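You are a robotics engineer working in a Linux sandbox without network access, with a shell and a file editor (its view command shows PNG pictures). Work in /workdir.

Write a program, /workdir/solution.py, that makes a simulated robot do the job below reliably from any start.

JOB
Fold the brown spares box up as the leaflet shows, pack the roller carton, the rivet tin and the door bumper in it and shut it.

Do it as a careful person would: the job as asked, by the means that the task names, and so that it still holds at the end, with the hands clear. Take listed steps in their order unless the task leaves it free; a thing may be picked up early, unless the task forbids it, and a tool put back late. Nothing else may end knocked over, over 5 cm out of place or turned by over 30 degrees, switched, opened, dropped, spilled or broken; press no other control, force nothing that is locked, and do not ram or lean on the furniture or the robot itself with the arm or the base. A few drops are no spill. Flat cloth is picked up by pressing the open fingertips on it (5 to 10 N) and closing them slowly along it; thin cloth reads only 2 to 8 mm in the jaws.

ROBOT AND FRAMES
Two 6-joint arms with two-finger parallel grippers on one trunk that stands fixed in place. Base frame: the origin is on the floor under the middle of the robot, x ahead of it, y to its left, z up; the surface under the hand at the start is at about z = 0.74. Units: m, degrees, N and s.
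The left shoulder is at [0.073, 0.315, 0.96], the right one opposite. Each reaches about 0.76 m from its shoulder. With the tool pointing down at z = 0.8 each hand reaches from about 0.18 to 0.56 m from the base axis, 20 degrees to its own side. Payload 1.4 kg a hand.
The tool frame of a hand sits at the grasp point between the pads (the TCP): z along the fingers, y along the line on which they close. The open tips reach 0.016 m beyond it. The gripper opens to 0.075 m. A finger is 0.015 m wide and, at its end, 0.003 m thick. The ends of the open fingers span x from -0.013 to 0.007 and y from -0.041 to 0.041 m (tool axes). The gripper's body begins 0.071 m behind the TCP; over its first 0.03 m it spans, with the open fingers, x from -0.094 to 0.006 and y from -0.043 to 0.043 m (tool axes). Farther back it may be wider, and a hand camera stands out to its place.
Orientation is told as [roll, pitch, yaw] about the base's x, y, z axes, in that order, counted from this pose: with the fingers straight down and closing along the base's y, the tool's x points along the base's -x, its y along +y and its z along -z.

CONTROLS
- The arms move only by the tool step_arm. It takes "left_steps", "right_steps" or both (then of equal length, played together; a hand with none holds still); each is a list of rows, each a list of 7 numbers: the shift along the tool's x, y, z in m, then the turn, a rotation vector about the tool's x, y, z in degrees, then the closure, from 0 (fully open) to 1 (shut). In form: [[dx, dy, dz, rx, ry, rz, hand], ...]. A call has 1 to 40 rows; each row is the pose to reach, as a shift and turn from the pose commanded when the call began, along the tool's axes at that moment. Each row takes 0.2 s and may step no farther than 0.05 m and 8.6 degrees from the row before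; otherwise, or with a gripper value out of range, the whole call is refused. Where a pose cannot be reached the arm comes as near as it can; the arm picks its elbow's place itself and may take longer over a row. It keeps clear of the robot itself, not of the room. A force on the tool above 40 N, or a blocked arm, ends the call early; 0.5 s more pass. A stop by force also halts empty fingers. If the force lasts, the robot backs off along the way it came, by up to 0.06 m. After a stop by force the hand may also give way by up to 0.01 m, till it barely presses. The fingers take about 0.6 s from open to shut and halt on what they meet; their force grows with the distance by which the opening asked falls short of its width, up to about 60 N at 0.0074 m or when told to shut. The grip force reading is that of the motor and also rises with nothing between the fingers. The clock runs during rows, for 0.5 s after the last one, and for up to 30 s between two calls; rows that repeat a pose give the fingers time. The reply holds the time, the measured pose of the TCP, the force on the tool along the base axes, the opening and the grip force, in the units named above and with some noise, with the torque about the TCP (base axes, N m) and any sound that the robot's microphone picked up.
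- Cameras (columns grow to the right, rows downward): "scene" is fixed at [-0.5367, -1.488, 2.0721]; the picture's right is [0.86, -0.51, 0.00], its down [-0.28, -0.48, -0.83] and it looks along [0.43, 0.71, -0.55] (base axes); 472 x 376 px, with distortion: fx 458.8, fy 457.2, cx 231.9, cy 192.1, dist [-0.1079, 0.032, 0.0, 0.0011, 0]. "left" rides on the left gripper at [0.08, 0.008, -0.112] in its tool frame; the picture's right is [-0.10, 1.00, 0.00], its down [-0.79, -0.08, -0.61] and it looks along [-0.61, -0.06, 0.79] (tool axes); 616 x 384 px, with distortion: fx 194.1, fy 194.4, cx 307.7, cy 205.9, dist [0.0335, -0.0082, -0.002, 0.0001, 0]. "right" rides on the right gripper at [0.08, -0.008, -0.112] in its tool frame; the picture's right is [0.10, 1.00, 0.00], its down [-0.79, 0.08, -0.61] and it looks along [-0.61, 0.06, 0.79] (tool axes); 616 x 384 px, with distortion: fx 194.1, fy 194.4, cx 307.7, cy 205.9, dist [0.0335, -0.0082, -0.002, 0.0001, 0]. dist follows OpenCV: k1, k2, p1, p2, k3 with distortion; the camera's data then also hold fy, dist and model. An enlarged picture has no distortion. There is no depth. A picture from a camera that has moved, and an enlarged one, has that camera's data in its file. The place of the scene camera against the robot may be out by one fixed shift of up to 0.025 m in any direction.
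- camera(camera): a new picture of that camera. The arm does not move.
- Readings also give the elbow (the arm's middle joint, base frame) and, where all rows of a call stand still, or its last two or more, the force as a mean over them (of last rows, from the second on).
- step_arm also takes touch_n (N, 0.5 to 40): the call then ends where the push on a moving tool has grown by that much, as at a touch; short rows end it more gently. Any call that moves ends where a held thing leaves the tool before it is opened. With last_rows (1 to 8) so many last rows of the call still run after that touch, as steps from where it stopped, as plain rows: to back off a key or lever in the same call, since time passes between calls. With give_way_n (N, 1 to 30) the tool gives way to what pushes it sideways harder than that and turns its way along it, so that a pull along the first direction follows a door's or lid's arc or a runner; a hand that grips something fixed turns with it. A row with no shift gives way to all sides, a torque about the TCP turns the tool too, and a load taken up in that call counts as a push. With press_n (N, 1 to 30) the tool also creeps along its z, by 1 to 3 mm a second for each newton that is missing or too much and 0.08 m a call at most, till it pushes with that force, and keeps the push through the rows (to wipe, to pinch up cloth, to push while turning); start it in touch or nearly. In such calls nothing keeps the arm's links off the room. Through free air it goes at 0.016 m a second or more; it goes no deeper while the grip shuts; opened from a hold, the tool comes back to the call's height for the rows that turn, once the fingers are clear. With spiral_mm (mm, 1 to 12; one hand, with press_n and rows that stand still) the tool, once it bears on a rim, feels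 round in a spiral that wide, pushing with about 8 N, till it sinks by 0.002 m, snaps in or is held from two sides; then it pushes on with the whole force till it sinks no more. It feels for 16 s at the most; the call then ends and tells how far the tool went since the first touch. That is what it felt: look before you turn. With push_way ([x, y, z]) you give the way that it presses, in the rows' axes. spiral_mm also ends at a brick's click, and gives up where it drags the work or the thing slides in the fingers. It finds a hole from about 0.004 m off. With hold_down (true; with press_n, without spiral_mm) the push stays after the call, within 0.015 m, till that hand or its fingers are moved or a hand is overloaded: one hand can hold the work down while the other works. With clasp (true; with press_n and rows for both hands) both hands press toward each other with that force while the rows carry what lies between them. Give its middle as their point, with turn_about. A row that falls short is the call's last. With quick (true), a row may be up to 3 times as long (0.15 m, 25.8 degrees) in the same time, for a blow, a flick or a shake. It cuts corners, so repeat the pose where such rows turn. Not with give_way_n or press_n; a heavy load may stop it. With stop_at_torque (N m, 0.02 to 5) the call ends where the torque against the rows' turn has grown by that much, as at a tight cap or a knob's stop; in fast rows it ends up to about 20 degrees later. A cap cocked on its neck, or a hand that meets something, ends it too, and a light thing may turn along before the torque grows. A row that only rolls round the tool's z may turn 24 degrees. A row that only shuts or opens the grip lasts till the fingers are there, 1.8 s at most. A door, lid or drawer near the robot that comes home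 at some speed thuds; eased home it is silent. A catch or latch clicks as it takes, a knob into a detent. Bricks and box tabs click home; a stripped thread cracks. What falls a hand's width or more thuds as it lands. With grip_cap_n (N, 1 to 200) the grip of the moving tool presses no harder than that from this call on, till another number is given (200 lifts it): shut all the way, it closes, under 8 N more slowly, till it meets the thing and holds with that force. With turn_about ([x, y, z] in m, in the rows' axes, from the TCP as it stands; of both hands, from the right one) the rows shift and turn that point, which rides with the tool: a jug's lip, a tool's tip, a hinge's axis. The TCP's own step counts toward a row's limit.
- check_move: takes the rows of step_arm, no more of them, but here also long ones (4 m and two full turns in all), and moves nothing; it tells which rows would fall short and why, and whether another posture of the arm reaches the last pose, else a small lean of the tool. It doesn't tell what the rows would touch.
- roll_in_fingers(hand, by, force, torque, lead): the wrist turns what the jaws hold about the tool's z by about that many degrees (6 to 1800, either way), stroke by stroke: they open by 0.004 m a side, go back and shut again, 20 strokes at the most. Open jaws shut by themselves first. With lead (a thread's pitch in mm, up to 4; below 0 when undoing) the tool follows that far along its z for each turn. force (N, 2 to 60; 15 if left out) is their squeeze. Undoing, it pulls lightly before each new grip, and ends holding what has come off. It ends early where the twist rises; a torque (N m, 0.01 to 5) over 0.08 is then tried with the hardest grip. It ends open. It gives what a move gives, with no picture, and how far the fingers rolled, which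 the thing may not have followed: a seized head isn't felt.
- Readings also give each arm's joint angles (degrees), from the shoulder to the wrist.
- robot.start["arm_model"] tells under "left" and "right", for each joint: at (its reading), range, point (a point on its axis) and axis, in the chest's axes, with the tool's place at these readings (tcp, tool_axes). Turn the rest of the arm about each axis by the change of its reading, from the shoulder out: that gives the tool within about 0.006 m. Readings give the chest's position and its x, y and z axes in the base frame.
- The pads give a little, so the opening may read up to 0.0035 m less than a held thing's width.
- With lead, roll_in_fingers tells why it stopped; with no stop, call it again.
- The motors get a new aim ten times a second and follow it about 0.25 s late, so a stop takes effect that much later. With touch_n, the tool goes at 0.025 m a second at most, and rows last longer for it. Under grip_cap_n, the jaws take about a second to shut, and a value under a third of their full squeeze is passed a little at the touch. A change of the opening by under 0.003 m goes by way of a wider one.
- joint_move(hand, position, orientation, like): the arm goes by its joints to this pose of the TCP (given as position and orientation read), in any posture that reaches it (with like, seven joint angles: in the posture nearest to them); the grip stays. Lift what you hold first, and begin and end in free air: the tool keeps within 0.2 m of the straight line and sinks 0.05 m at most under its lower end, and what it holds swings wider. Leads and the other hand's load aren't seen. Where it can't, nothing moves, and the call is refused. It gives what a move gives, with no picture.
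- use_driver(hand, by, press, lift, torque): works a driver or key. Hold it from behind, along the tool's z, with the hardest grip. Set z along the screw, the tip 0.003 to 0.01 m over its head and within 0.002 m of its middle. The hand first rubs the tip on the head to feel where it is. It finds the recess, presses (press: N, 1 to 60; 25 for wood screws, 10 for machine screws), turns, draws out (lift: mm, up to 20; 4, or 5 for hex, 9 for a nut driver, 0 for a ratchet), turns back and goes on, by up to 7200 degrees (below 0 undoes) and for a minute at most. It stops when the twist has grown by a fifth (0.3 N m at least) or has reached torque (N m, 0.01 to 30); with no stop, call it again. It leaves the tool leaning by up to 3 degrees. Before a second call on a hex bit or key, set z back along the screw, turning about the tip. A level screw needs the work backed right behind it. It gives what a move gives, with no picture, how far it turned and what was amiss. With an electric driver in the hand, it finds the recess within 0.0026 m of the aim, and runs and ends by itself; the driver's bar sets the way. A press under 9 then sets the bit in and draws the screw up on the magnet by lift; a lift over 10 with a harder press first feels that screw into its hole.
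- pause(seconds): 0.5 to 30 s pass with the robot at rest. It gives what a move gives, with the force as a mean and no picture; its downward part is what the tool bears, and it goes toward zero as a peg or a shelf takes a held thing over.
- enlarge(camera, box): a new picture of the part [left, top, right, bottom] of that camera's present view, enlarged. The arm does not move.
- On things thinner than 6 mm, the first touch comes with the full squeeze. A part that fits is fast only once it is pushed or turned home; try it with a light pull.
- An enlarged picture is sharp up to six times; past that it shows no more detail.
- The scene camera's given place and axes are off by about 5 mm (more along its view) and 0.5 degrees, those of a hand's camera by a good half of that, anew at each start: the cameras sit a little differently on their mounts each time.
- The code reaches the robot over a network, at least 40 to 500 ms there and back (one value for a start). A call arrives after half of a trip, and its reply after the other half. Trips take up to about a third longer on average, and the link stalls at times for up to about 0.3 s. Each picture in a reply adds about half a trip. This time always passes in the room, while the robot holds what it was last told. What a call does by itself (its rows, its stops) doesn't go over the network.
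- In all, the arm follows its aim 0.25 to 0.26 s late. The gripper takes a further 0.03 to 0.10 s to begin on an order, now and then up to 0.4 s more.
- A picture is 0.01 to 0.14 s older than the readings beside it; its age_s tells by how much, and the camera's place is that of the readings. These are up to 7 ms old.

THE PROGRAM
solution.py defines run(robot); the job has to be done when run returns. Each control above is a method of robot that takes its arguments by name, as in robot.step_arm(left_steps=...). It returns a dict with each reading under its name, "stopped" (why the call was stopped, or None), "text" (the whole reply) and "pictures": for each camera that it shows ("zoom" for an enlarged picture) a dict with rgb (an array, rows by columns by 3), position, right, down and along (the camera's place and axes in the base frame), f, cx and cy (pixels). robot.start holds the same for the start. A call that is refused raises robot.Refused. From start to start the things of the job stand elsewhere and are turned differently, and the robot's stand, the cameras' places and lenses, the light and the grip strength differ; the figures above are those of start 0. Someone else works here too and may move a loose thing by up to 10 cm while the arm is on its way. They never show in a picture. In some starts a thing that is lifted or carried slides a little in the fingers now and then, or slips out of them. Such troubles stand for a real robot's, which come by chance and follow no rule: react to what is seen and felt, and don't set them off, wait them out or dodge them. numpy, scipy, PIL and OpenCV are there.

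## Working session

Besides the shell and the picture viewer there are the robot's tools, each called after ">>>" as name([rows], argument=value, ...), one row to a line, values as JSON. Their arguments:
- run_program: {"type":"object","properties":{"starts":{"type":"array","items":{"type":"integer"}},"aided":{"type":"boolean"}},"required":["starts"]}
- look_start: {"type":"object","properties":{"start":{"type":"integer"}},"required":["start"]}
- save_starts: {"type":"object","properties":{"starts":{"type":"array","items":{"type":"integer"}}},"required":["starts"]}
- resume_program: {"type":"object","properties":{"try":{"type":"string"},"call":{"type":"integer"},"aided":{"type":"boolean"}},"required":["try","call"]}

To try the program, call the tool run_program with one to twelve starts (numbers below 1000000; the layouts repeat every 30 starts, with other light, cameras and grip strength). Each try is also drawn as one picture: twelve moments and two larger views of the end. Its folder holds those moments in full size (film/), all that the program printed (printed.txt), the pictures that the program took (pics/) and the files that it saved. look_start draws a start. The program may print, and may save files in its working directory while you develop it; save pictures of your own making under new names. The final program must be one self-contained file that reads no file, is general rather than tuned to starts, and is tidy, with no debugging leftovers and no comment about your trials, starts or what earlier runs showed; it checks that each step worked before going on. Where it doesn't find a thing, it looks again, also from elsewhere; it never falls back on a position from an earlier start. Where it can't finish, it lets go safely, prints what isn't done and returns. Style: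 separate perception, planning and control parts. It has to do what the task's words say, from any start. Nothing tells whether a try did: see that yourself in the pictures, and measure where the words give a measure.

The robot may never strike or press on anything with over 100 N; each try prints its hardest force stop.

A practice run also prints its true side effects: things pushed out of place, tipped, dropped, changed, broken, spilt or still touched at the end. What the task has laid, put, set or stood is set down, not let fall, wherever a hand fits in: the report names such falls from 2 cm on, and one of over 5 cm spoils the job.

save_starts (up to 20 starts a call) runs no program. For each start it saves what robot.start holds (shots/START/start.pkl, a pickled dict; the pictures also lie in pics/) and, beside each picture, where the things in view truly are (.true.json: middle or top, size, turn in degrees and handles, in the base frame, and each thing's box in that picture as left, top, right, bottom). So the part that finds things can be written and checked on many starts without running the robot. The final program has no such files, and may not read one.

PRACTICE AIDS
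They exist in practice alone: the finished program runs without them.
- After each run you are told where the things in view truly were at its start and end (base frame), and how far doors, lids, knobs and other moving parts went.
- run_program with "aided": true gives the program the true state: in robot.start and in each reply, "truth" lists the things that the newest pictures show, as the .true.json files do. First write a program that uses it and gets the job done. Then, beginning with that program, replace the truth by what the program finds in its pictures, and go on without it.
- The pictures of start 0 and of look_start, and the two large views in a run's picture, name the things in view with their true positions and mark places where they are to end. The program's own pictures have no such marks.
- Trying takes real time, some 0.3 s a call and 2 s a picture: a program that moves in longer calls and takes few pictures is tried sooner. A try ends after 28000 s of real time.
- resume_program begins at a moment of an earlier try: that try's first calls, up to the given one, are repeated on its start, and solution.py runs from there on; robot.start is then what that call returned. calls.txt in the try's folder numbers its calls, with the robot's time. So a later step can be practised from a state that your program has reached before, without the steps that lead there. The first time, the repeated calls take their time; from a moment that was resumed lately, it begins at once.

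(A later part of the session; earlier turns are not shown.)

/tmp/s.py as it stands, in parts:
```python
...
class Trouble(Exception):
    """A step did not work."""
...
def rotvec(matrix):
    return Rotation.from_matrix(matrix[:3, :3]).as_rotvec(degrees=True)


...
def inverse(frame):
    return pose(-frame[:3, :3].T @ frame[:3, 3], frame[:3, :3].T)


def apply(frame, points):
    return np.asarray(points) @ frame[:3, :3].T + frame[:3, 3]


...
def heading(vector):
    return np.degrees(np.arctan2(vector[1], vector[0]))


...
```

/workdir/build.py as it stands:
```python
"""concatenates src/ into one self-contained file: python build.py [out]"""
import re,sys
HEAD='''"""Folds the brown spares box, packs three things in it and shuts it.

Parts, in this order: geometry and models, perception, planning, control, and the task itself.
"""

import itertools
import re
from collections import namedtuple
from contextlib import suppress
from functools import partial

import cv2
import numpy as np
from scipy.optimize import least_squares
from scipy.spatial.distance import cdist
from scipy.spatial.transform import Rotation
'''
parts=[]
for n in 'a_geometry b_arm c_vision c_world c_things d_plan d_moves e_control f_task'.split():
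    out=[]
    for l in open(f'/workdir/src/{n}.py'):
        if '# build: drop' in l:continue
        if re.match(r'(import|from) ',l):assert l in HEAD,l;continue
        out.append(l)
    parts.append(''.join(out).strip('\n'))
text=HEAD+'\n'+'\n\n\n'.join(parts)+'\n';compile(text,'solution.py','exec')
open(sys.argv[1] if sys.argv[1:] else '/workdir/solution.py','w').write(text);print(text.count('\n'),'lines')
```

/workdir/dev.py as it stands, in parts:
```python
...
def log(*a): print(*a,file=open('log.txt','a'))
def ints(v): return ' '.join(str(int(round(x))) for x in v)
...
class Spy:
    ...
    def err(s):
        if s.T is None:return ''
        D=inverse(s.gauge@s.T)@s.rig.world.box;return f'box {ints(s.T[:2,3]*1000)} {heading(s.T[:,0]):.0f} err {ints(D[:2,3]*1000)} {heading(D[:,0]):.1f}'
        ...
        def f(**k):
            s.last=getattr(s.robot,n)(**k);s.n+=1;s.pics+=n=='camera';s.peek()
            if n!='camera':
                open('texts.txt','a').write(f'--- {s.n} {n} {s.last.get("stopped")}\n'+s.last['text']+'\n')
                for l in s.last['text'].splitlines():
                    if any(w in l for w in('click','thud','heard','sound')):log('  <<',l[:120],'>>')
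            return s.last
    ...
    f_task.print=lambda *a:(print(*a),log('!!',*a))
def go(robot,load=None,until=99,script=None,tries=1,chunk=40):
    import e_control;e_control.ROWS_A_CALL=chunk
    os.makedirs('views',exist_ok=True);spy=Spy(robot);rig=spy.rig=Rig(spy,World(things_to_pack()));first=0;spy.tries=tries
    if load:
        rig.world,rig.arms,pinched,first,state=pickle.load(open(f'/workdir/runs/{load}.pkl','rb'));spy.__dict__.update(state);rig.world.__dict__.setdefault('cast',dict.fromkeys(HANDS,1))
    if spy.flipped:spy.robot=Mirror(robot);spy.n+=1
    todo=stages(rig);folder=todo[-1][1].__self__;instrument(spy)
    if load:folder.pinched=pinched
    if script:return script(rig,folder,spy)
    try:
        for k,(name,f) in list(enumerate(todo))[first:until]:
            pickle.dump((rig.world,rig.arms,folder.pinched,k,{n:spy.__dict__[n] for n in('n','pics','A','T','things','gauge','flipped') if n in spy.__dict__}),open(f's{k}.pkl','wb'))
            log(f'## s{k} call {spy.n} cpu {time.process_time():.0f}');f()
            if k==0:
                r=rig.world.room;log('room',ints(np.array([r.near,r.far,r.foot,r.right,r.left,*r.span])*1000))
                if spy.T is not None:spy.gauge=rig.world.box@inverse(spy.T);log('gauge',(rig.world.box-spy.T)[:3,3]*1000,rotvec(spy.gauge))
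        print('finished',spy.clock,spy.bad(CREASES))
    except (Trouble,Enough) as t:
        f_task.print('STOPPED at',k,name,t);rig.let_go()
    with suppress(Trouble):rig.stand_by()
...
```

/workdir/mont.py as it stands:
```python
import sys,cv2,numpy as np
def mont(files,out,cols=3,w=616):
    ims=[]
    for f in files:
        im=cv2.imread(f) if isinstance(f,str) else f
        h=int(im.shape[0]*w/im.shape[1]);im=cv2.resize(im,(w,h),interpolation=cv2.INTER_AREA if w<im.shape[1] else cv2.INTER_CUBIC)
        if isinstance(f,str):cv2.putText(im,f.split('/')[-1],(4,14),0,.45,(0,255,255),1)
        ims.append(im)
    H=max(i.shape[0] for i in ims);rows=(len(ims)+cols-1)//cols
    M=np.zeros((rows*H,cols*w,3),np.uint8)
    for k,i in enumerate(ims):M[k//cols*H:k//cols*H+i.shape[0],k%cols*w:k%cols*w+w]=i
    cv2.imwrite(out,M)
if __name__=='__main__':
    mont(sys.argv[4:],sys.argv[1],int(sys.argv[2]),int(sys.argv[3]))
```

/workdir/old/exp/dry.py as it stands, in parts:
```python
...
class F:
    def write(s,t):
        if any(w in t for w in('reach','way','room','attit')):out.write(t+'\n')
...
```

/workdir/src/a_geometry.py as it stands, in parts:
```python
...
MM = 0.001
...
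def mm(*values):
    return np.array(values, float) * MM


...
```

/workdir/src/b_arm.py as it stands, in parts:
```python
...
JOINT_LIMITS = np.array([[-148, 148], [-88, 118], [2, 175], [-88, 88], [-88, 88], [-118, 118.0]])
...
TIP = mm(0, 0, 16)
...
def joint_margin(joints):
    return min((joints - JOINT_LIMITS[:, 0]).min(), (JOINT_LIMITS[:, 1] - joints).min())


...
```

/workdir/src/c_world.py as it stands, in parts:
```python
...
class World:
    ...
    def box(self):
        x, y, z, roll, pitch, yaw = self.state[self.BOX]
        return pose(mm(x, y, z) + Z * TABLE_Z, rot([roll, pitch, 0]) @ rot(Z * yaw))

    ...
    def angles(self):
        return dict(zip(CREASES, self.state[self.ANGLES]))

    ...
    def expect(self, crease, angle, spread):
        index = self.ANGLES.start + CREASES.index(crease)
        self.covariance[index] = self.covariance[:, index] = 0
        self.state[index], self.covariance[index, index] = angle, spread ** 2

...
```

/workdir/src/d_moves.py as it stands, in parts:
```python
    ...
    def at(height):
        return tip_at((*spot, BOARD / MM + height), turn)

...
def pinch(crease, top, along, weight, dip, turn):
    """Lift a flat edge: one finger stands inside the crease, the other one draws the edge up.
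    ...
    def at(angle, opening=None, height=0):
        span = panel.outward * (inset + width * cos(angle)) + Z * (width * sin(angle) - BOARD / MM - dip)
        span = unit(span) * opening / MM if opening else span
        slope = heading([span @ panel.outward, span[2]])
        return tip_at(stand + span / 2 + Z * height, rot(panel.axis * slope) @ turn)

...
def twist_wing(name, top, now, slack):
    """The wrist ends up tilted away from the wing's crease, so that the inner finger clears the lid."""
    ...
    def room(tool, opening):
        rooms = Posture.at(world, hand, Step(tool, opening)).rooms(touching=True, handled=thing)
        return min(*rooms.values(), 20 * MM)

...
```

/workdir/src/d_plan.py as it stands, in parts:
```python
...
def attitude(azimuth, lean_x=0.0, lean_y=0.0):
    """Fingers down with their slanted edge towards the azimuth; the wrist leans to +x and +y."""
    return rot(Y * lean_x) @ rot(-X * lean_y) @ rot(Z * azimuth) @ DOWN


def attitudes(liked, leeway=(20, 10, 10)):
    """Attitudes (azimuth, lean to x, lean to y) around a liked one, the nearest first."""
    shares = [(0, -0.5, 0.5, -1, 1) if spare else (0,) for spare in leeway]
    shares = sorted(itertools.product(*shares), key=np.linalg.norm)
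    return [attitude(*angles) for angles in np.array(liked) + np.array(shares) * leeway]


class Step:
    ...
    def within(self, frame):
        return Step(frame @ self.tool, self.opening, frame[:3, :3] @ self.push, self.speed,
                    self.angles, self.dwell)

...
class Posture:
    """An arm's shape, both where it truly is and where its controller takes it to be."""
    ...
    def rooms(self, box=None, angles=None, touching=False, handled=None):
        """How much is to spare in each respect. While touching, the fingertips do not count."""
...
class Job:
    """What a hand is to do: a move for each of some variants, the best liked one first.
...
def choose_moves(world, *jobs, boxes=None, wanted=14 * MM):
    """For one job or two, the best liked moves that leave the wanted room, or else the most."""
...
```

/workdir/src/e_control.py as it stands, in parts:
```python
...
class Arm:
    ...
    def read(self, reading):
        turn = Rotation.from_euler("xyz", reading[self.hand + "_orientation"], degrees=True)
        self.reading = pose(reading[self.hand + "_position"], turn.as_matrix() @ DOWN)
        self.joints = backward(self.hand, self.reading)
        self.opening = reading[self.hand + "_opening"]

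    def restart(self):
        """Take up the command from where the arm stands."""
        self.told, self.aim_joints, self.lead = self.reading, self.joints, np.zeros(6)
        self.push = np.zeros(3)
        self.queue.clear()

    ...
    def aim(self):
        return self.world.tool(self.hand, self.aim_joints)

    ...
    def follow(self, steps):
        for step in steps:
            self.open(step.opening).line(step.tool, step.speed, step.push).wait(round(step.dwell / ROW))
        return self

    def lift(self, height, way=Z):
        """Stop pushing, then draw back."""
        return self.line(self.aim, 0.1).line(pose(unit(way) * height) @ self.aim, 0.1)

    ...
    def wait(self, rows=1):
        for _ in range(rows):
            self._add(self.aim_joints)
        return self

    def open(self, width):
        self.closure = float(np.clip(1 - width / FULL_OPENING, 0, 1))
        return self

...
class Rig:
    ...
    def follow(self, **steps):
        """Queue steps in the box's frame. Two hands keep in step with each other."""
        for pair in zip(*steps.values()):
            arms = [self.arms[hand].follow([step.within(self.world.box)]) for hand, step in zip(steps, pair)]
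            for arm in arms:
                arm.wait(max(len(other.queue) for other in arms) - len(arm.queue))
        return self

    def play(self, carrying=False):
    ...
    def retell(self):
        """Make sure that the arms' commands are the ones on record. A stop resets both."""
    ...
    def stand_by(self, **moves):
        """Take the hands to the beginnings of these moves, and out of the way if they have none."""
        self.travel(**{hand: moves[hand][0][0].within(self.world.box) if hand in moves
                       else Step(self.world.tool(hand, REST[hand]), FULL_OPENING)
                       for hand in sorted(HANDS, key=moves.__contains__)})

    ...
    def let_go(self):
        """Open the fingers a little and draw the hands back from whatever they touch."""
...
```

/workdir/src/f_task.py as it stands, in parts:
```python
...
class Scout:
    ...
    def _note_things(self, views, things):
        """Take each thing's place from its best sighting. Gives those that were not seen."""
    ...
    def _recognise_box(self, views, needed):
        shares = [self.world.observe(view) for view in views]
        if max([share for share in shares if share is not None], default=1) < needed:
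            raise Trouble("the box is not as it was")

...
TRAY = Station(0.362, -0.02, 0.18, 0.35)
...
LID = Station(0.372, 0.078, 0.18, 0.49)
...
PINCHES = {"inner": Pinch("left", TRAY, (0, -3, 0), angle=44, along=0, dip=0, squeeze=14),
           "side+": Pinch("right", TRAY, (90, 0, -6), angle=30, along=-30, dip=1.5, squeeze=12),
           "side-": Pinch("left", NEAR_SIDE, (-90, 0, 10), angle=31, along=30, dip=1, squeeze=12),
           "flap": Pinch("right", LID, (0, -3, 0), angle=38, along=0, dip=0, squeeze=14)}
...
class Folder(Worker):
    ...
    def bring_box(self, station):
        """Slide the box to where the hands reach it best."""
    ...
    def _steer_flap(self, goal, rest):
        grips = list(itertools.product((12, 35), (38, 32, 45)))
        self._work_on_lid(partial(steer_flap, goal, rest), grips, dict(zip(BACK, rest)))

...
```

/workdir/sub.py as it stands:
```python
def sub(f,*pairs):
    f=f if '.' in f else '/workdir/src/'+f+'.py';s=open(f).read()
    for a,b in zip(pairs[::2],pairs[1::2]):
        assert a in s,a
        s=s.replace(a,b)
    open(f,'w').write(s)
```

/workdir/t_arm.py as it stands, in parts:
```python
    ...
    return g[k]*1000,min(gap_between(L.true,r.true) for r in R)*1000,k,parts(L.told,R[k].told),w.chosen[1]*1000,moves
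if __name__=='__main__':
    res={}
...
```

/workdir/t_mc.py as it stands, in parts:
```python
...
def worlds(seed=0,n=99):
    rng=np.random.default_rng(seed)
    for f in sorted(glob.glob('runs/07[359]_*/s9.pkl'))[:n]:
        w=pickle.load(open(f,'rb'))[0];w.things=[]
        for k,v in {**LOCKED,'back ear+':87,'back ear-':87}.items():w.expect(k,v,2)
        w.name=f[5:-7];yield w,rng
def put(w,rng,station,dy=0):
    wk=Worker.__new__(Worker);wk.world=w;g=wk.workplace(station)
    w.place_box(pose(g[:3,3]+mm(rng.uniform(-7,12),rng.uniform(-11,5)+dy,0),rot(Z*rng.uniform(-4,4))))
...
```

```bash
cd /workdir && python mont.py pics/m.png 2 616 runs/080_start118/pics/445_left.png runs/080_start118/pics/454_left.png; cat src/c_vision.py | sed -n 1,175p
```

```text
from b_arm import *  # build: drop
from scipy.optimize import least_squares

# ======================================================================================
# Perception
# ======================================================================================


class View:
    """A hand camera's picture with its lens, and each arm's joint angles and opening."""

    def __init__(self, picture, hand, arms, cast=1):
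        self.hand, self.arms, self.joints = hand, arms, arms[hand][0]
        self.rgb = cv2.GaussianBlur(np.asarray(picture["rgb"], np.float32), (0, 0), 0.7) / cast
        self.size = np.array(self.rgb.shape[1::-1])
        self.focal = np.array([picture["f"], picture.get("fy", picture["f"])], float)
        self.centre = np.array([picture["cx"], picture["cy"]], float)
        self.dist = np.asarray(picture.get("dist", np.zeros(5)), float)
        u, _, v = np.linalg.svd(np.array([picture["right"], picture["down"], picture["along"]]).T)
        self.told = pose(picture["position"], u @ v)

    def project(self, local):
        """Pixels of points that are given in the camera's frame."""
        depth = np.maximum(local[..., 2], 1e-4)
        x, y = local[..., 0] / depth, local[..., 1] / depth
        k1, k2, p1, p2, k3 = self.dist
        r2 = np.minimum(x * x + y * y, 4.0)
        gain = 1 + r2 * (k1 + r2 * (k2 + r2 * k3))
        bent = np.stack([x * gain + 2 * p1 * x * y + p2 * (r2 + 2 * x * x),
                         y * gain + 2 * p2 * x * y + p1 * (r2 + 2 * y * y)], -1)
        return bent * self.focal + self.centre

    def rays(self, pixels):
        """Directions in the camera's frame, of depth 1."""
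        rays = np.concatenate([(pixels - self.centre) / self.focal, pixels[..., :1] * 0 + 1], -1)
        for _ in range(5):
            rays[..., :2] += (pixels - self.project(rays)) / self.focal
        return rays

    def shows(self, local, border=3):
        pixels = self.project(local)
        ahead = np.hypot(local[..., 0], local[..., 1]) < 2 * local[..., 2]
        return ahead & (pixels > border).all(-1) & (pixels < self.size - 1 - border).all(-1)

    def colours(self, pixels):
        pixels = np.clip(pixels, -10, 5000).astype(np.float32)
        return cv2.remap(self.rgb, pixels[..., 0], pixels[..., 1], cv2.INTER_LINEAR,
                         borderMode=cv2.BORDER_REPLICATE)

    def across(self, local, along, outward):
        """Pixels of edge points and the edges' outward normals in the picture."""
        pixels = self.project(local)
        normal = unit(self.project(local + along * MM) - pixels)[:, ::-1] * [1, -1]
        side = ((self.project(local + outward * MM) - pixels) * normal).sum(1, keepdims=True)
        return pixels, np.where(side < 0, -normal, normal)


BOARD_COLOUR = np.float32([1.216, 1.036, 0.748])


def warmth(colours):
    return (colours[..., 0] - colours[..., 2]) / (colours.sum(-1) + 30)


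def redness(colours):
    return (colours[..., 0] - colours[..., 1]) / (colours.sum(-1) + 30)


def brownness(colours):
    """1 for the board's colour, 0 for grey, white, blue and red."""
    return np.clip((warmth(colours) - 0.04) / 0.08, 0, 1) * (redness(colours) < 0.2)


def table_colour(colours):
    """The middle one of the pale blue colours."""
    pale_blue = colours[(np.abs(warmth(colours) + 0.08) < 0.04) & (colours.mean(-1) > 70)]
    return np.median(pale_blue if len(pale_blue) > 200 else colours.reshape(-1, 3), axis=0)


def hidden_by(balls, eye, targets, margin):
    ways, offsets = targets - eye, balls[:, :3] - eye
    lengths = np.linalg.norm(ways, axis=1, keepdims=True)
    ahead = ways / lengths @ offsets.T
    aside = (offsets ** 2).sum(1) - ahead ** 2
    return ((aside < (balls[:, 3] + margin) ** 2) & (ahead > 0) & (ahead < lengths)).any(1)


class Canvas:
    """A view without lens distortion, on which shapes are laid to see how well they fit."""

    def __init__(self, view, camera, arms):
        self.view, self.camera, self.back = view, camera, inverse(camera)
        pixels = np.stack(np.meshgrid(*map(np.arange, view.size)), -1)
        self.rays = np.dstack([(pixels - view.centre) / view.focal, np.ones(pixels.shape[:2])])
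        self.rgb = view.colours(view.project(self.rays))
        coarse = self.rays[2::4, 2::4]
        hidden = hidden_by(arms, camera[:3, 3], apply(camera, coarse.reshape(-1, 3)), 4 * MM)
        hidden = cv2.resize(hidden.reshape(coarse.shape[:2]).astype(np.float32), tuple(view.size))
        self.open = view.shows(self.rays) & (hidden == 0)
        self.light = self.rgb.mean(-1) / table_colour(self.rgb[self.open]).mean()

    def pixels(self, local):
        return local[:, :2] / np.maximum(local[:, 2:], 1e-4) * self.view.focal + self.view.centre

    def cover(self, solids):
        """The pixels that these convex solids, each given by its corners, would take up."""
        mask = np.zeros(self.open.shape, np.uint8)
        for corners in solids:
            local = apply(self.back, corners)
            ahead, behind = local[local[:, 2] > 0.01], local[local[:, 2] <= 0.01, None]
            if len(ahead):
                share = (ahead[:, 2:] - 0.01) / (ahead - behind)[..., 2:]
                local = np.vstack([ahead, *(ahead + (behind - ahead) * share)])
                hull = cv2.convexHull(np.round(self.pixels(local) * 16).astype(np.int32))
                cv2.fillConvexPoly(mask, hull, 1, shift=4)
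        return mask

    def total(self, evidence, solids):
        mask = self.cover(solids)
        return cv2.mean(evidence, mask)[0] * cv2.countNonZero(mask)

    def on_level(self, pixel, height):
        """Where the ray through a pixel meets a level plane."""
        way = self.camera[:3, :3] @ self.rays[int(pixel[1]), int(pixel[0])]
        return self.camera[:3, 3] + way * (height - self.camera[2, 3]) / min(way[2], -1e-3)


def climb(score, start, strides, halvings=4):
    """The nearest peak of a score, as its height and its place."""
    place, best = np.array(start, float), score(np.array(start, float))
    for moves in (np.diag(strides) / 2 ** k for k in range(halvings + 1)):
        for _ in range(30):
            tries = place + np.vstack([moves, -moves])
            scores = [score(there) for there in tries]
            if max(scores) <= best:
                break
            place, best = tries[np.argmax(scores)], max(scores)
    return best, place


def _finger_outline():
    edges = [((6, 41.3, 12), (6, 45.0, -9), Y), ((6, 48.7, -19), (6, 62.3, -52), Y),
             ((-12, 37.9, 9), (-40, 39.5, -22), -Y), ((6, 38.5, 15.55), (6, 38.9, 15.55), Z)]
    rows = [np.array([mm(*a) + (mm(*b) - mm(*a)) * share, unit(mm(*b) - mm(*a)), out]) * [1, s, 1]
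            for s in (1, -1) for a, b, out in edges
            for share in np.linspace(0, 1, 4 if out is Z else 10)]
    return np.transpose(rows, (1, 0, 2))


def find_mount(view, told):
    """The camera's true frame on the hand, from the outline of the open fingers."""
    points, along, outward = _finger_outline()

    def mount(x):
        return pose(x[:3] * MM) @ told @ pose(rotation=rot(x[3:]))

    x = np.zeros(6)
    for reach in (12, 6, 3, 3):
        back = inverse(mount(x))
        turn = back[:3, :3].T
        pixels, normal = view.across(apply(back, points), along @ turn, outward @ turn)
        steps = np.arange(-reach - 1, reach + 1.01, 0.25)
        light = view.colours(pixels[:, None] + normal[:, None] * steps[:, None]).mean(-1)
        rise = light[:, 8:] - light[:, :-8]
        found = pixels + normal * steps[rise.argmax(1) + 4, None]
        normal = normal * (rise.max(1) > 10)[:, None]

        def misfit(x):
            gaps = ((view.project(apply(inverse(mount(x)), points)) - found) * normal).sum(1)
            return np.r_[gaps / 0.4, x[:3] / 4, x[3:] / 0.25]

        result = least_squares(misfit, x, loss="soft_l1")
        x = result.x
    agreeing = (np.abs(result.fun[:len(points)]) < 1.5) & normal.any(1)
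    return mount(x), agreeing.mean()
```

View /workdir/pics/m.png

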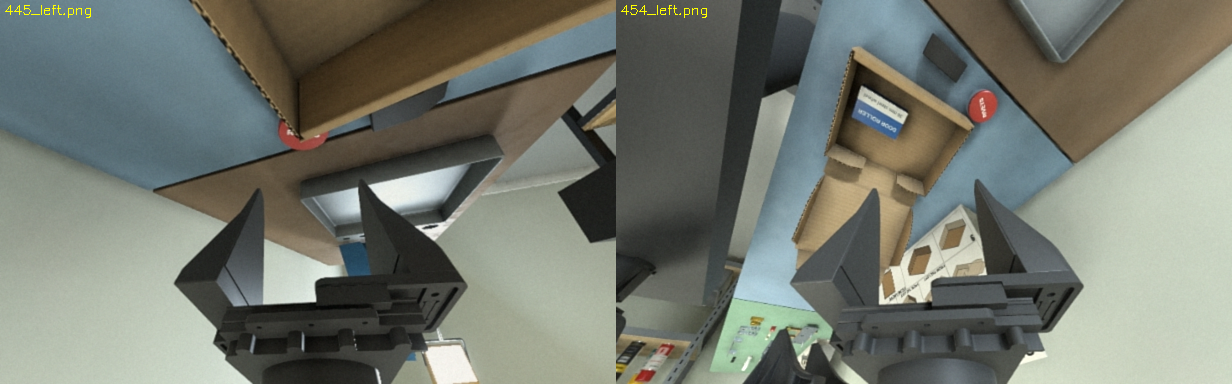

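```bash
cd /workdir && cp -r src old/src_080 && python - <<'EOF'
from sub import sub
sub('f_task','''        """Just before a grasp: see exactly where the thing lies."""
        view = self.rig.view(hand)
        self._recognise_box([view], 0.28)
        if self._note_things([view], [thing]):
            raise Trouble(f"the {thing.name} is not where it was")
''','''        """See exactly where the thing under a hand lies; from higher up, if a wall hides it."""
        for rise in (0, 0.07):
            if rise:
                self.rig.arms[hand].lift(rise)
                self.rig.play()
            view = self.rig.view(hand)
            self._recognise_box([view], 0.28)
            if not self._note_things([view], [thing]):
                return
        raise Trouble(f"the {thing.name} is not where it was")
''','self._steer_flap((91, 13, -5), (43, 2, 3))','self._steer_flap((90, 11, -11), (43, 2, 3))','(0, -5, 28), (30, 0), 13','(0, -5, 30), (27, 0), 13')
sub('e_control','''                for arm in self.arms.values():
                    arm.restart()
                self.retell()
                raise''','''                for arm in busy:
                    arm.restart()
                self.retell()
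                raise''')
sub('b_arm','FOREARM_BALLS = mm((0, 0, 0, 50), ','FOREARM_BALLS = mm((0, 0, 0, 50), (50, 0, 60, 62), ')
EOF
cat > exp.py <<'EOF'
from dev import *
import e_control
def P(*a):print(*a,file=open('watch.txt','a'))
def pinches(rig,folder,spy):
    folder.bring_box(TRAY);arm=rig.arms['right'];crease='side+'
    def state():
        T=inverse(spy.gauge@spy.T)@arm.tool;t=sorted((apply(T,TIP+Y*q*arm.opening/2)*1000 for q in(-1,1)),key=lambda p:p[0])
        return f'in {t[0][0]:.1f} {t[0][2]:.1f} out {t[1][0]:.1f} {t[1][2]:.1f} op {arm.opening*1000:.1f} g {spy.last["right_grip_force"]:.0f} tq {spy.last["right_ft_torque"][1]:.2f} a {spy.A[crease]:.1f}'
    way=PINCHES[crease];turns=attitudes(way.attitude,(7,0,4))
    m,=choose_moves(rig.world,Job('right',partial(pinch,crease,30,-30,20,1.5),turns))
    P('planner would take',[rotvec(t@turns[0].T) for t in turns if np.allclose(pinch(crease,30,-30,20,1.5,t)[0][0].tool,m[0][0].tool)],rig.world.chosen[1]*1000,spy.err())
    base=dict(weight=20,dip=1.5,sq=12,att=(90,0,-6),along=-30,fine=0)
    for ch in [dict(fine=1),dict(att=(90,0,0)),dict(att=(90,0,5)),dict(att=(90,0,-10)),dict(att=(83,0,-6)),dict(att=(97,0,-6)),dict(sq=7),dict(sq=17),dict(dip=6),dict(dip=-2),dict(weight=12,sq=8),dict(along=10),{}]:
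        v={**base,**ch}
        try:
            move=pinch(crease,9,v['along'],v['weight'],v['dip'],attitude(*v['att']));_,catch,lift,leave=move
            rig.stand_by(right=move);folder.scout.aim('right');arm.squeeze=v['sq'];out=[]
            if v['fine']:
                for s in catch[1:]+lift:rig.follow(right=[s]).play();P('   ',state())
            else:
                rig.follow(right=catch).play();out.append(state());rig.follow(right=lift).play();out.append(state())
            arm.wait(10);rig.play();P(ch,*out,f'later {spy.A[crease]:.1f}',sep=' | ')
            rig.follow(right=leave).play()
        except Trouble as t:P(ch,t);rig.let_go()
EOF
python - <<'EOF'
import re
s=open('/workdir/dev.py').read()
s=s.replace("def go(robot,load=None,until=99,script=None,tries=1,chunk=40):","def go(robot,load=None,until=99,script=None,tries=1,chunk=40,then=None,chunks={}):")
s=s.replace("log(f'## s{k} call {spy.n} cpu {time.process_time():.0f}');f()","log(f'## s{k} call {spy.n} cpu {time.process_time():.0f}');e_control.ROWS_A_CALL=chunks.get(k,chunk);f()")
s=s.replace("        print('finished',","        if then:then(rig,folder,spy)\n        print('finished',")
open('/workdir/dev.py','w').write(s)
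EOF
(python dry.py 16 26 28 0 > d1.txt 2>&1 &) ; python dry.py 18 29 3 12 > d2.txt 2>&1; sleep 20; cat d1.txt d2.txt
```

```text
16 cpu 47 s 538 calls 208 pics 110 {'sliding the box': 4} {}
26 cpu 70 s 539 calls 209 pics 110 {'sliding the box': 4} {}
28 cpu 59 s 576 calls 218 pics 114 {'sliding the box': 4} {}
0 cpu 31 s 544 calls 207 pics 108 {'sliding the box': 4} {}
18 cpu 48 s 569 calls 216 pics 112 {'sliding the box': 4} {}
folding the wing+: the hands have no room to work
29 cpu 53 s 575 calls 218 pics 116 {'sliding the box': 4} {}
3 cpu 43 s 537 calls 214 pics 112 {'sliding the box': 5} {' the side-:plat l': 14}
12 cpu 51 s 542 calls 209 pics 110 {'sliding the box': 4} {}
```

```bash
cd /workdir && cat > t_wing2.py <<'EOF'
from t_arm import *
W=[]
for seed in(0,1):
  for w,rng in worlds(seed):
    put(w,rng,LID,-3)
    for k,v in dict(back=rng.uniform(37,44),lid=rng.uniform(0,4),flap=5).items():w.expect(k,v,2)
    W.append(w)
def worst(w,move):
    st=sum(move,[]);st=st[::3]+[p[-1] for p in move];res={}
    for s in st:
        p=Posture.at(w,'right',s.within(w.box))
        for k,r in p.rooms(w.box,s.angles,True).items():
            if k=='joints':k+=str(1+np.minimum(p.joints-JOINT_LIMITS[:,0],JOINT_LIMITS[:,1]-p.joints).argmin()) if abs(r-joint_margin(p.joints)*2.5*MM)<1e-4 else 'S'
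            if r<res.get(k,(1,))[0]:res[k]=(r,st.index(s))
    k=min(res,key=res.get);return res[k][0]*1000,f'{k}@{res[k][1]}'
if __name__=='__main__':
  for w in W:
    rs=[worst(w,twist_wing('wing+',151,w.angles,s)) for s in(0,25,35,45)]
    if max(rs)[0]<4:print(w.name,ints(w.box[:2,3]*1000),round(heading(w.box[:,0])),'foot',round(w.room.foot*1000),'back',round(w.angles['back']+w.angles['lid']),[f'{r:.0f} {k}' for r,k in rs])
EOF
time python t_wing2.py
```

```text
073_start15 366 66 1 foot 595 back 44 ['3 joints6@8', '3 joints6@8', '3 joints6@8', '3 joints6@8']
073_start6 376 69 1 foot 585 back 41 ['3 joints6@8', '3 joints6@8', '3 joints6@8', '3 joints6@8']
073_start8 380 68 3 foot 635 back 39 ['-1 joints6@8', '-1 joints6@8', '-1 joints6@8', '-1 joints6@8']
075_start16 378 67 4 foot 580 back 40 ['-6 joints6@8', '-6 joints6@8', '-6 joints6@8', '-6 joints6@8']
075_start2 373 74 4 foot 615 back 45 ['1 joints6@8', '1 joints6@8', '1 joints6@8', '1 joints6@8']
075_start21 379 75 3 foot 640 back 41 ['-1 joints6@8', '-1 joints6@8', '-1 joints6@8', '-1 joints6@8']
075_start26 361 66 4 foot 530 back 47 ['1 joints6@8', '1 joints6@8', '1 joints6@8', '1 joints6@8']
075_start6 375 71 3 foot 580 back 40 ['-6 joints6@8', '-6 joints6@8', '-6 joints6@8', '-6 joints6@8']
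079_start62 377 64 2 foot 615 back 40 ['0 joints6@8', '0 joints6@8', '0 joints6@8', '0 joints6@8']
079_start65 372 71 4 foot 635 back 42 ['-1 joints6@8', '-1 joints6@8', '-1 joints6@8', '-1 joints6@8']
073_start3 375 66 1 foot 580 back 45 ['3 joints6@8', '3 joints6@8', '3 joints6@8', '3 joints6@8']
075_start15 370 64 1 foot 600 back 45 ['3 joints6@8', '3 joints6@8', '3 joints6@8', '3 joints6@8']
075_start20 378 68 2 foot 630 back 42 ['1 joints6@8', '1 joints6@8', '1 joints6@8', '1 joints6@8']
075_start22 378 67 -1 foot 620 back 38 ['2 joints6@8', '2 joints6@8', '2 joints6@8', '2 joints6@8']
079_start68 379 74 3 foot 635 back 44 ['3 joints6@8', '3 joints6@8', '3 joints6@8', '3 joints6@8']
real	0m26.913s
user	0m26.655s
sys	0m0.160s
```

```bash
cd /workdir && python - <<'EOF'
from sub import sub
sub('f_task','itertools.cycle((151, 146))','itertools.cycle((151, 146, 141))')
EOF
cat > solution.py <<'EOF'
import sys,os
sys.path.insert(0,'/workdir')
from dev import go
import exp
def run(robot):
    n=int(os.getcwd().split('start')[-1])
    if n in(89,70,78,80):go(robot,until=3,tries=3,then=exp.pinches)
    else:go(robot,tries=3,chunks={17:5} if n==106 else {})
EOF
```

```text
(no output)
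```

>>> run_program(starts=[89,70,78,80,108,118,106,119,120,121], aided=true)

```text
start 89: the program crashed; ended at 218 s after 100 calls; force stops 0; side effects: wp box is still touched; wp box left side is still touched; picture: runs/081_start89/film.png
truly, at the start (base frame, m): brown spares box middle [0.364, -0.069, 0.741], turned 173.0 degrees; roller carton middle [0.438, 0.257, 0.751], turned 17.0 degrees; brown spares box inside top [0.364, -0.07, 0.743], turned 173.0 degrees; rivet tin middle [0.244, 0.129, 0.75], turned -16.0 degrees; door bumper middle [0.317, -0.451, 0.75], turned 31.0 degrees; brown spares box right front ear middle [0.26, 0.048, 0.741], turned to -0.0 degrees (shut 90.0, open 0.0); brown spares box wall top middle [0.381, 0.064, 0.741], turned to -0.0 degrees (shut 90.0, open 0.0); brown spares box front wall middle [0.378, 0.034, 0.741], turned to -0.0 degrees (shut 90.0, open 0.0); brown spares box inner wall middle [0.385, 0.093, 0.741], turned to -0.0 degrees (shut 90.0, open 0.0); brown spares box right side middle [0.247, -0.054, 0.741], turned to 0.0 degrees (shut 90.0, open 0.0); brown spares box right back ear middle [0.234, -0.155, 0.741], turned to 0.0 degrees (shut 90.0, open 0.0); brown spares box back wall middle [0.351, -0.171, 0.741], turned to -0.0 degrees (shut 90.0, open 0.0); brown spares box right lid wing middle [0.232, -0.258, 0.741], turned to 0.0 degrees (shut 90.0, open 0.0); brown spares box lid middle [0.339, -0.268, 0.741], turned to 0.0 degrees (shut 90.0, open 0.0); brown spares box left front ear middle [0.495, 0.018, 0.741], turned to -0.0 degrees (shut 90.0, open 0.0); brown spares box left side middle [0.482, -0.084, 0.741], turned to 0.0 degrees (shut 90.0, open 0.0)
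truly, at the end (base frame, m): brown spares box middle [0.356, -0.035, 0.741], turned 177.0 degrees; roller carton middle [0.438, 0.257, 0.751], turned 17.0 degrees; brown spares box inside top [0.356, -0.036, 0.743], turned 177.0 degrees; rivet tin middle [0.351, 0.326, 0.75], turned -127.0 degrees; door bumper middle [0.53, 0.333, 0.75], turned -1.0 degrees; brown spares box left side middle [0.473, -0.04, 0.745], turned to 7.1 degrees (shut 90.0, open 0.0); brown spares box left back ear middle [0.469, -0.142, 0.745], turned to 0.1 degrees (shut 90.0, open 0.0); brown spares box back wall middle [0.351, -0.138, 0.741], turned to 0.2 degrees (shut 90.0, open 0.0); brown spares box left front ear middle [0.478, 0.062, 0.745], turned to 0.0 degrees (shut 90.0, open 0.0); leaflet middle [0.599, -0.101, 0.885], turned -93.0 degrees; brown spares box left lid wing middle [0.453, -0.244, 0.742], turned to 0.1 degrees (shut 90.0, open 0.0); brown spares box front wall middle [0.36, 0.069, 0.742], turned to 0.2 degrees (shut 90.0, open 0.0); brown spares box wall top middle [0.362, 0.099, 0.742], turned to 3.5 degrees (shut 90.0, open 0.0); brown spares box lid middle [0.346, -0.236, 0.742], turned to -0.1 degrees (shut 90.0, open 0.0); brown spares box inner wall middle [0.363, 0.127, 0.747], turned to 6.3 degrees (shut 90.0, open 0.0); brown spares box right side middle [0.238, -0.029, 0.742], turned to 0.0 degrees (shut 90.0, open 0.0)
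truly, parts that move: brown spares box right front ear turns from 90 (shut) to 0 (open) degrees: -0 at the start, -0 to -0 on the way, 0 at the end; brown spares box wall top turns from 90 (shut) to 0 (open) degrees: -0 at the start, -0 to 14.8 on the way, 3.5 at the end; brown spares box front wall turns from 90 (shut) to 0 (open) degrees: -0 at the start, -0.3 to 0.2 on the way, 0.2 at the end; brown spares box inner wall turns from 90 (shut) to 0 (open) degrees: -0 at the start, -0.1 to 24.9 on the way, 6.3 at the end; brown spares box right side turns from 90 (shut) to 0 (open) degrees: 0 at the start, 0 to 0 on the way, 0 at the end; brown spares box right back ear turns from 90 (shut) to 0 (open) degrees: 0 at the start, 0 to 0 on the way, 0 at the end; brown spares box back wall turns from 90 (shut) to 0 (open) degrees: -0 at the start, -0.1 to 0.2 on the way, 0.2 at the end; brown spares box right lid wing turns from 90 (shut) to 0 (open) degrees: 0 at the start, 0 to 0.2 on the way, 0.2 at the end
Traceback (most recent call last):
  File "solution.py", line 7, in run
    if n in(89,70,78,80):go(robot,until=3,tries=3,then=exp.pinches)
                         ~~^^^^^^^^^^^^^^^^^^^^^^^^^^^^^^^^^^^^^^^^
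  File "/workdir/dev.py", line 101, in go
    if then:then(rig,folder,spy)
            ~~~~^^^^^^^^^^^^^^^^
  File "/workdir/exp.py", line 22, in pinches
    arm.wait(10);rig.play();P(ch,*out,f'later {spy.A[crease]:.1f}',sep=' | ')
                            ~^^^^^^^^^^^^^^^^^^^^^^^^^^^^^^^^^^^^^^^^^^^^^^^^
TypeError: P() got an unexpected keyword argument 'sep'

start 70: the program crashed; ended at 191 s after 99 calls; force stops 0; side effects: wp box is still touched; wp box left side is still touched; picture: runs/081_start70/film.png
truly, at the start (base frame, m): brown spares box middle [0.362, 0.024, 0.741], turned 169.0 degrees; roller carton middle [0.4, 0.404, 0.751], turned -26.0 degrees; brown spares box inside top [0.361, 0.022, 0.743], turned 169.0 degrees; rivet tin middle [0.49, 0.319, 0.75], turned -178.0 degrees; door bumper middle [0.335, -0.389, 0.75], turned 24.0 degrees; brown spares box inner wall middle [0.394, 0.183, 0.741], turned to -0.0 degrees (shut 90.0, open 0.0); brown spares box wall top middle [0.388, 0.155, 0.741], turned to -0.0 degrees (shut 90.0, open 0.0); brown spares box right front ear middle [0.266, 0.148, 0.741], turned to -0.0 degrees (shut 90.0, open 0.0); brown spares box front wall middle [0.382, 0.125, 0.741], turned to -0.0 degrees (shut 90.0, open 0.0); brown spares box right back ear middle [0.226, -0.053, 0.741], turned to 0.0 degrees (shut 90.0, open 0.0); brown spares box back wall middle [0.341, -0.077, 0.741], turned to -0.0 degrees (shut 90.0, open 0.0); brown spares box right side middle [0.246, 0.048, 0.741], turned to 0.0 degrees (shut 90.0, open 0.0); brown spares box right lid wing middle [0.216, -0.155, 0.741], turned to 0.0 degrees (shut 90.0, open 0.0); brown spares box lid middle [0.322, -0.173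, 0.741], turned to 0.0 degrees (shut 90.0, open 0.0); brown spares box left front ear middle [0.498, 0.101, 0.741], turned to -0.0 degrees (shut 90.0, open 0.0); brown spares box left back ear middle [0.457, -0.1, 0.741], turned to 0.0 degrees (shut 90.0, open 0.0)
truly, at the end (base frame, m): brown spares box middle [0.358, -0.017, 0.741], turned 179.0 degrees; roller carton middle [0.4, 0.404, 0.751], turned -26.0 degrees; brown spares box inside top [0.358, -0.019, 0.743], turned 179.0 degrees; rivet tin middle [0.49, 0.319, 0.75], turned -178.0 degrees; door bumper middle [0.384, 0.297, 0.75], turned 90.0 degrees; brown spares box left side middle [0.476, -0.02, 0.744], turned to 6.3 degrees (shut 90.0, open 0.0); brown spares box left back ear middle [0.473, -0.122, 0.744], turned to 0.1 degrees (shut 90.0, open 0.0); brown spares box back wall middle [0.356, -0.12, 0.741], turned to 0.2 degrees (shut 90.0, open 0.0); brown spares box left front ear middle [0.478, 0.083, 0.744], turned to 0.1 degrees (shut 90.0, open 0.0); brown spares box left lid wing middle [0.461, -0.224, 0.742], turned to 0.2 degrees (shut 90.0, open 0.0); brown spares box front wall middle [0.36, 0.086, 0.742], turned to 0.1 degrees (shut 90.0, open 0.0); leaflet middle [0.606, 0.052, 0.885], turned -87.0 degrees; brown spares box lid middle [0.354, -0.218, 0.742], turned to -0.1 degrees (shut 90.0, open 0.0); brown spares box wall top middle [0.36, 0.116, 0.742], turned to 3.1 degrees (shut 90.0, open 0.0); brown spares box inner wall middle [0.361, 0.145, 0.747], turned to 6.7 degrees (shut 90.0, open 0.0); brown spares box right side middle [0.24, -0.015, 0.742], turned to 0.0 degrees (shut 90.0, open 0.0)
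truly, parts that move: brown spares box inner wall turns from 90 (shut) to 0 (open) degrees: -0 at the start, -0 to 26.4 on the way, 6.7 at the end; brown spares box wall top turns from 90 (shut) to 0 (open) degrees: -0 at the start, -0 to 13.4 on the way, 3.1 at the end; brown spares box right front ear turns from 90 (shut) to 0 (open) degrees: -0 at the start, -0 to -0 on the way, 0 at the end; brown spares box front wall turns from 90 (shut) to 0 (open) degrees: -0 at the start, -0.2 to 0.1 on the way, 0.1 at the end; brown spares box right back ear turns from 90 (shut) to 0 (open) degrees: 0 at the start, 0 to 0 on the way, 0 at the end; brown spares box back wall turns from 90 (shut) to 0 (open) degrees: -0 at the start, -0.1 to 0.2 on the way, 0.2 at the end; brown spares box right side turns from 90 (shut) to 0 (open) degrees: 0 at the start, 0 to 0 on the way, 0 at the end; brown spares box right lid wing turns from 90 (shut) to 0 (open) degrees: 0 at the start, 0 to 0.1 on the way, 0.1 at the end
Traceback (most recent call last):
  File "solution.py", line 7, in run
    if n in(89,70,78,80):go(robot,until=3,tries=3,then=exp.pinches)
                         ~~^^^^^^^^^^^^^^^^^^^^^^^^^^^^^^^^^^^^^^^^
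  File "/workdir/dev.py", line 101, in go
    if then:then(rig,folder,spy)
            ~~~~^^^^^^^^^^^^^^^^
  File "/workdir/exp.py", line 22, in pinches
    arm.wait(10);rig.play();P(ch,*out,f'later {spy.A[crease]:.1f}',sep=' | ')
                            ~^^^^^^^^^^^^^^^^^^^^^^^^^^^^^^^^^^^^^^^^^^^^^^^^
TypeError: P() got an unexpected keyword argument 'sep'

start 78: the program crashed; ended at 263 s after 127 calls; force stops 0; side effects: wp box is still touched; wp box right side is still touched; picture: runs/081_start78/film.png
truly, at the start (base frame, m): brown spares box middle [0.423, -0.131, 0.741], turned -22.0 degrees; roller carton middle [0.364, 0.248, 0.751], turned -15.0 degrees; brown spares box inside top [0.424, -0.13, 0.743], turned -22.0 degrees; rivet tin middle [0.495, 0.286, 0.75], turned -4.0 degrees; door bumper middle [0.376, -0.396, 0.75], turned -160.0 degrees; brown spares box front wall middle [0.384, -0.227, 0.741], turned to -0.0 degrees (shut 90.0, open 0.0); brown spares box left side middle [0.314, -0.086, 0.741], turned to -0.0 degrees (shut 90.0, open 0.0); brown spares box left front ear middle [0.275, -0.181, 0.741], turned to -0.0 degrees (shut 90.0, open 0.0); brown spares box wall top middle [0.373, -0.254, 0.741], turned to -0.0 degrees (shut 90.0, open 0.0); brown spares box inner wall middle [0.362, -0.282, 0.741], turned to -0.0 degrees (shut 90.0, open 0.0); brown spares box back wall middle [0.462, -0.036, 0.741], turned to -0.0 degrees (shut 90.0, open 0.0); brown spares box left back ear middle [0.353, 0.008, 0.741], turned to 0.0 degrees (shut 90.0, open 0.0); brown spares box right side middle [0.533, -0.176, 0.741], turned to -0.0 degrees (shut 90.0, open 0.0); brown spares box right front ear middle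 [0.494, -0.271, 0.741], turned to -0.0 degrees (shut 90.0, open 0.0); brown spares box right back ear middle [0.571, -0.081, 0.741], turned to 0.0 degrees (shut 90.0, open 0.0); brown spares box left lid wing middle [0.401, 0.099, 0.741], turned to 0.0 degrees (shut 90.0, open 0.0)
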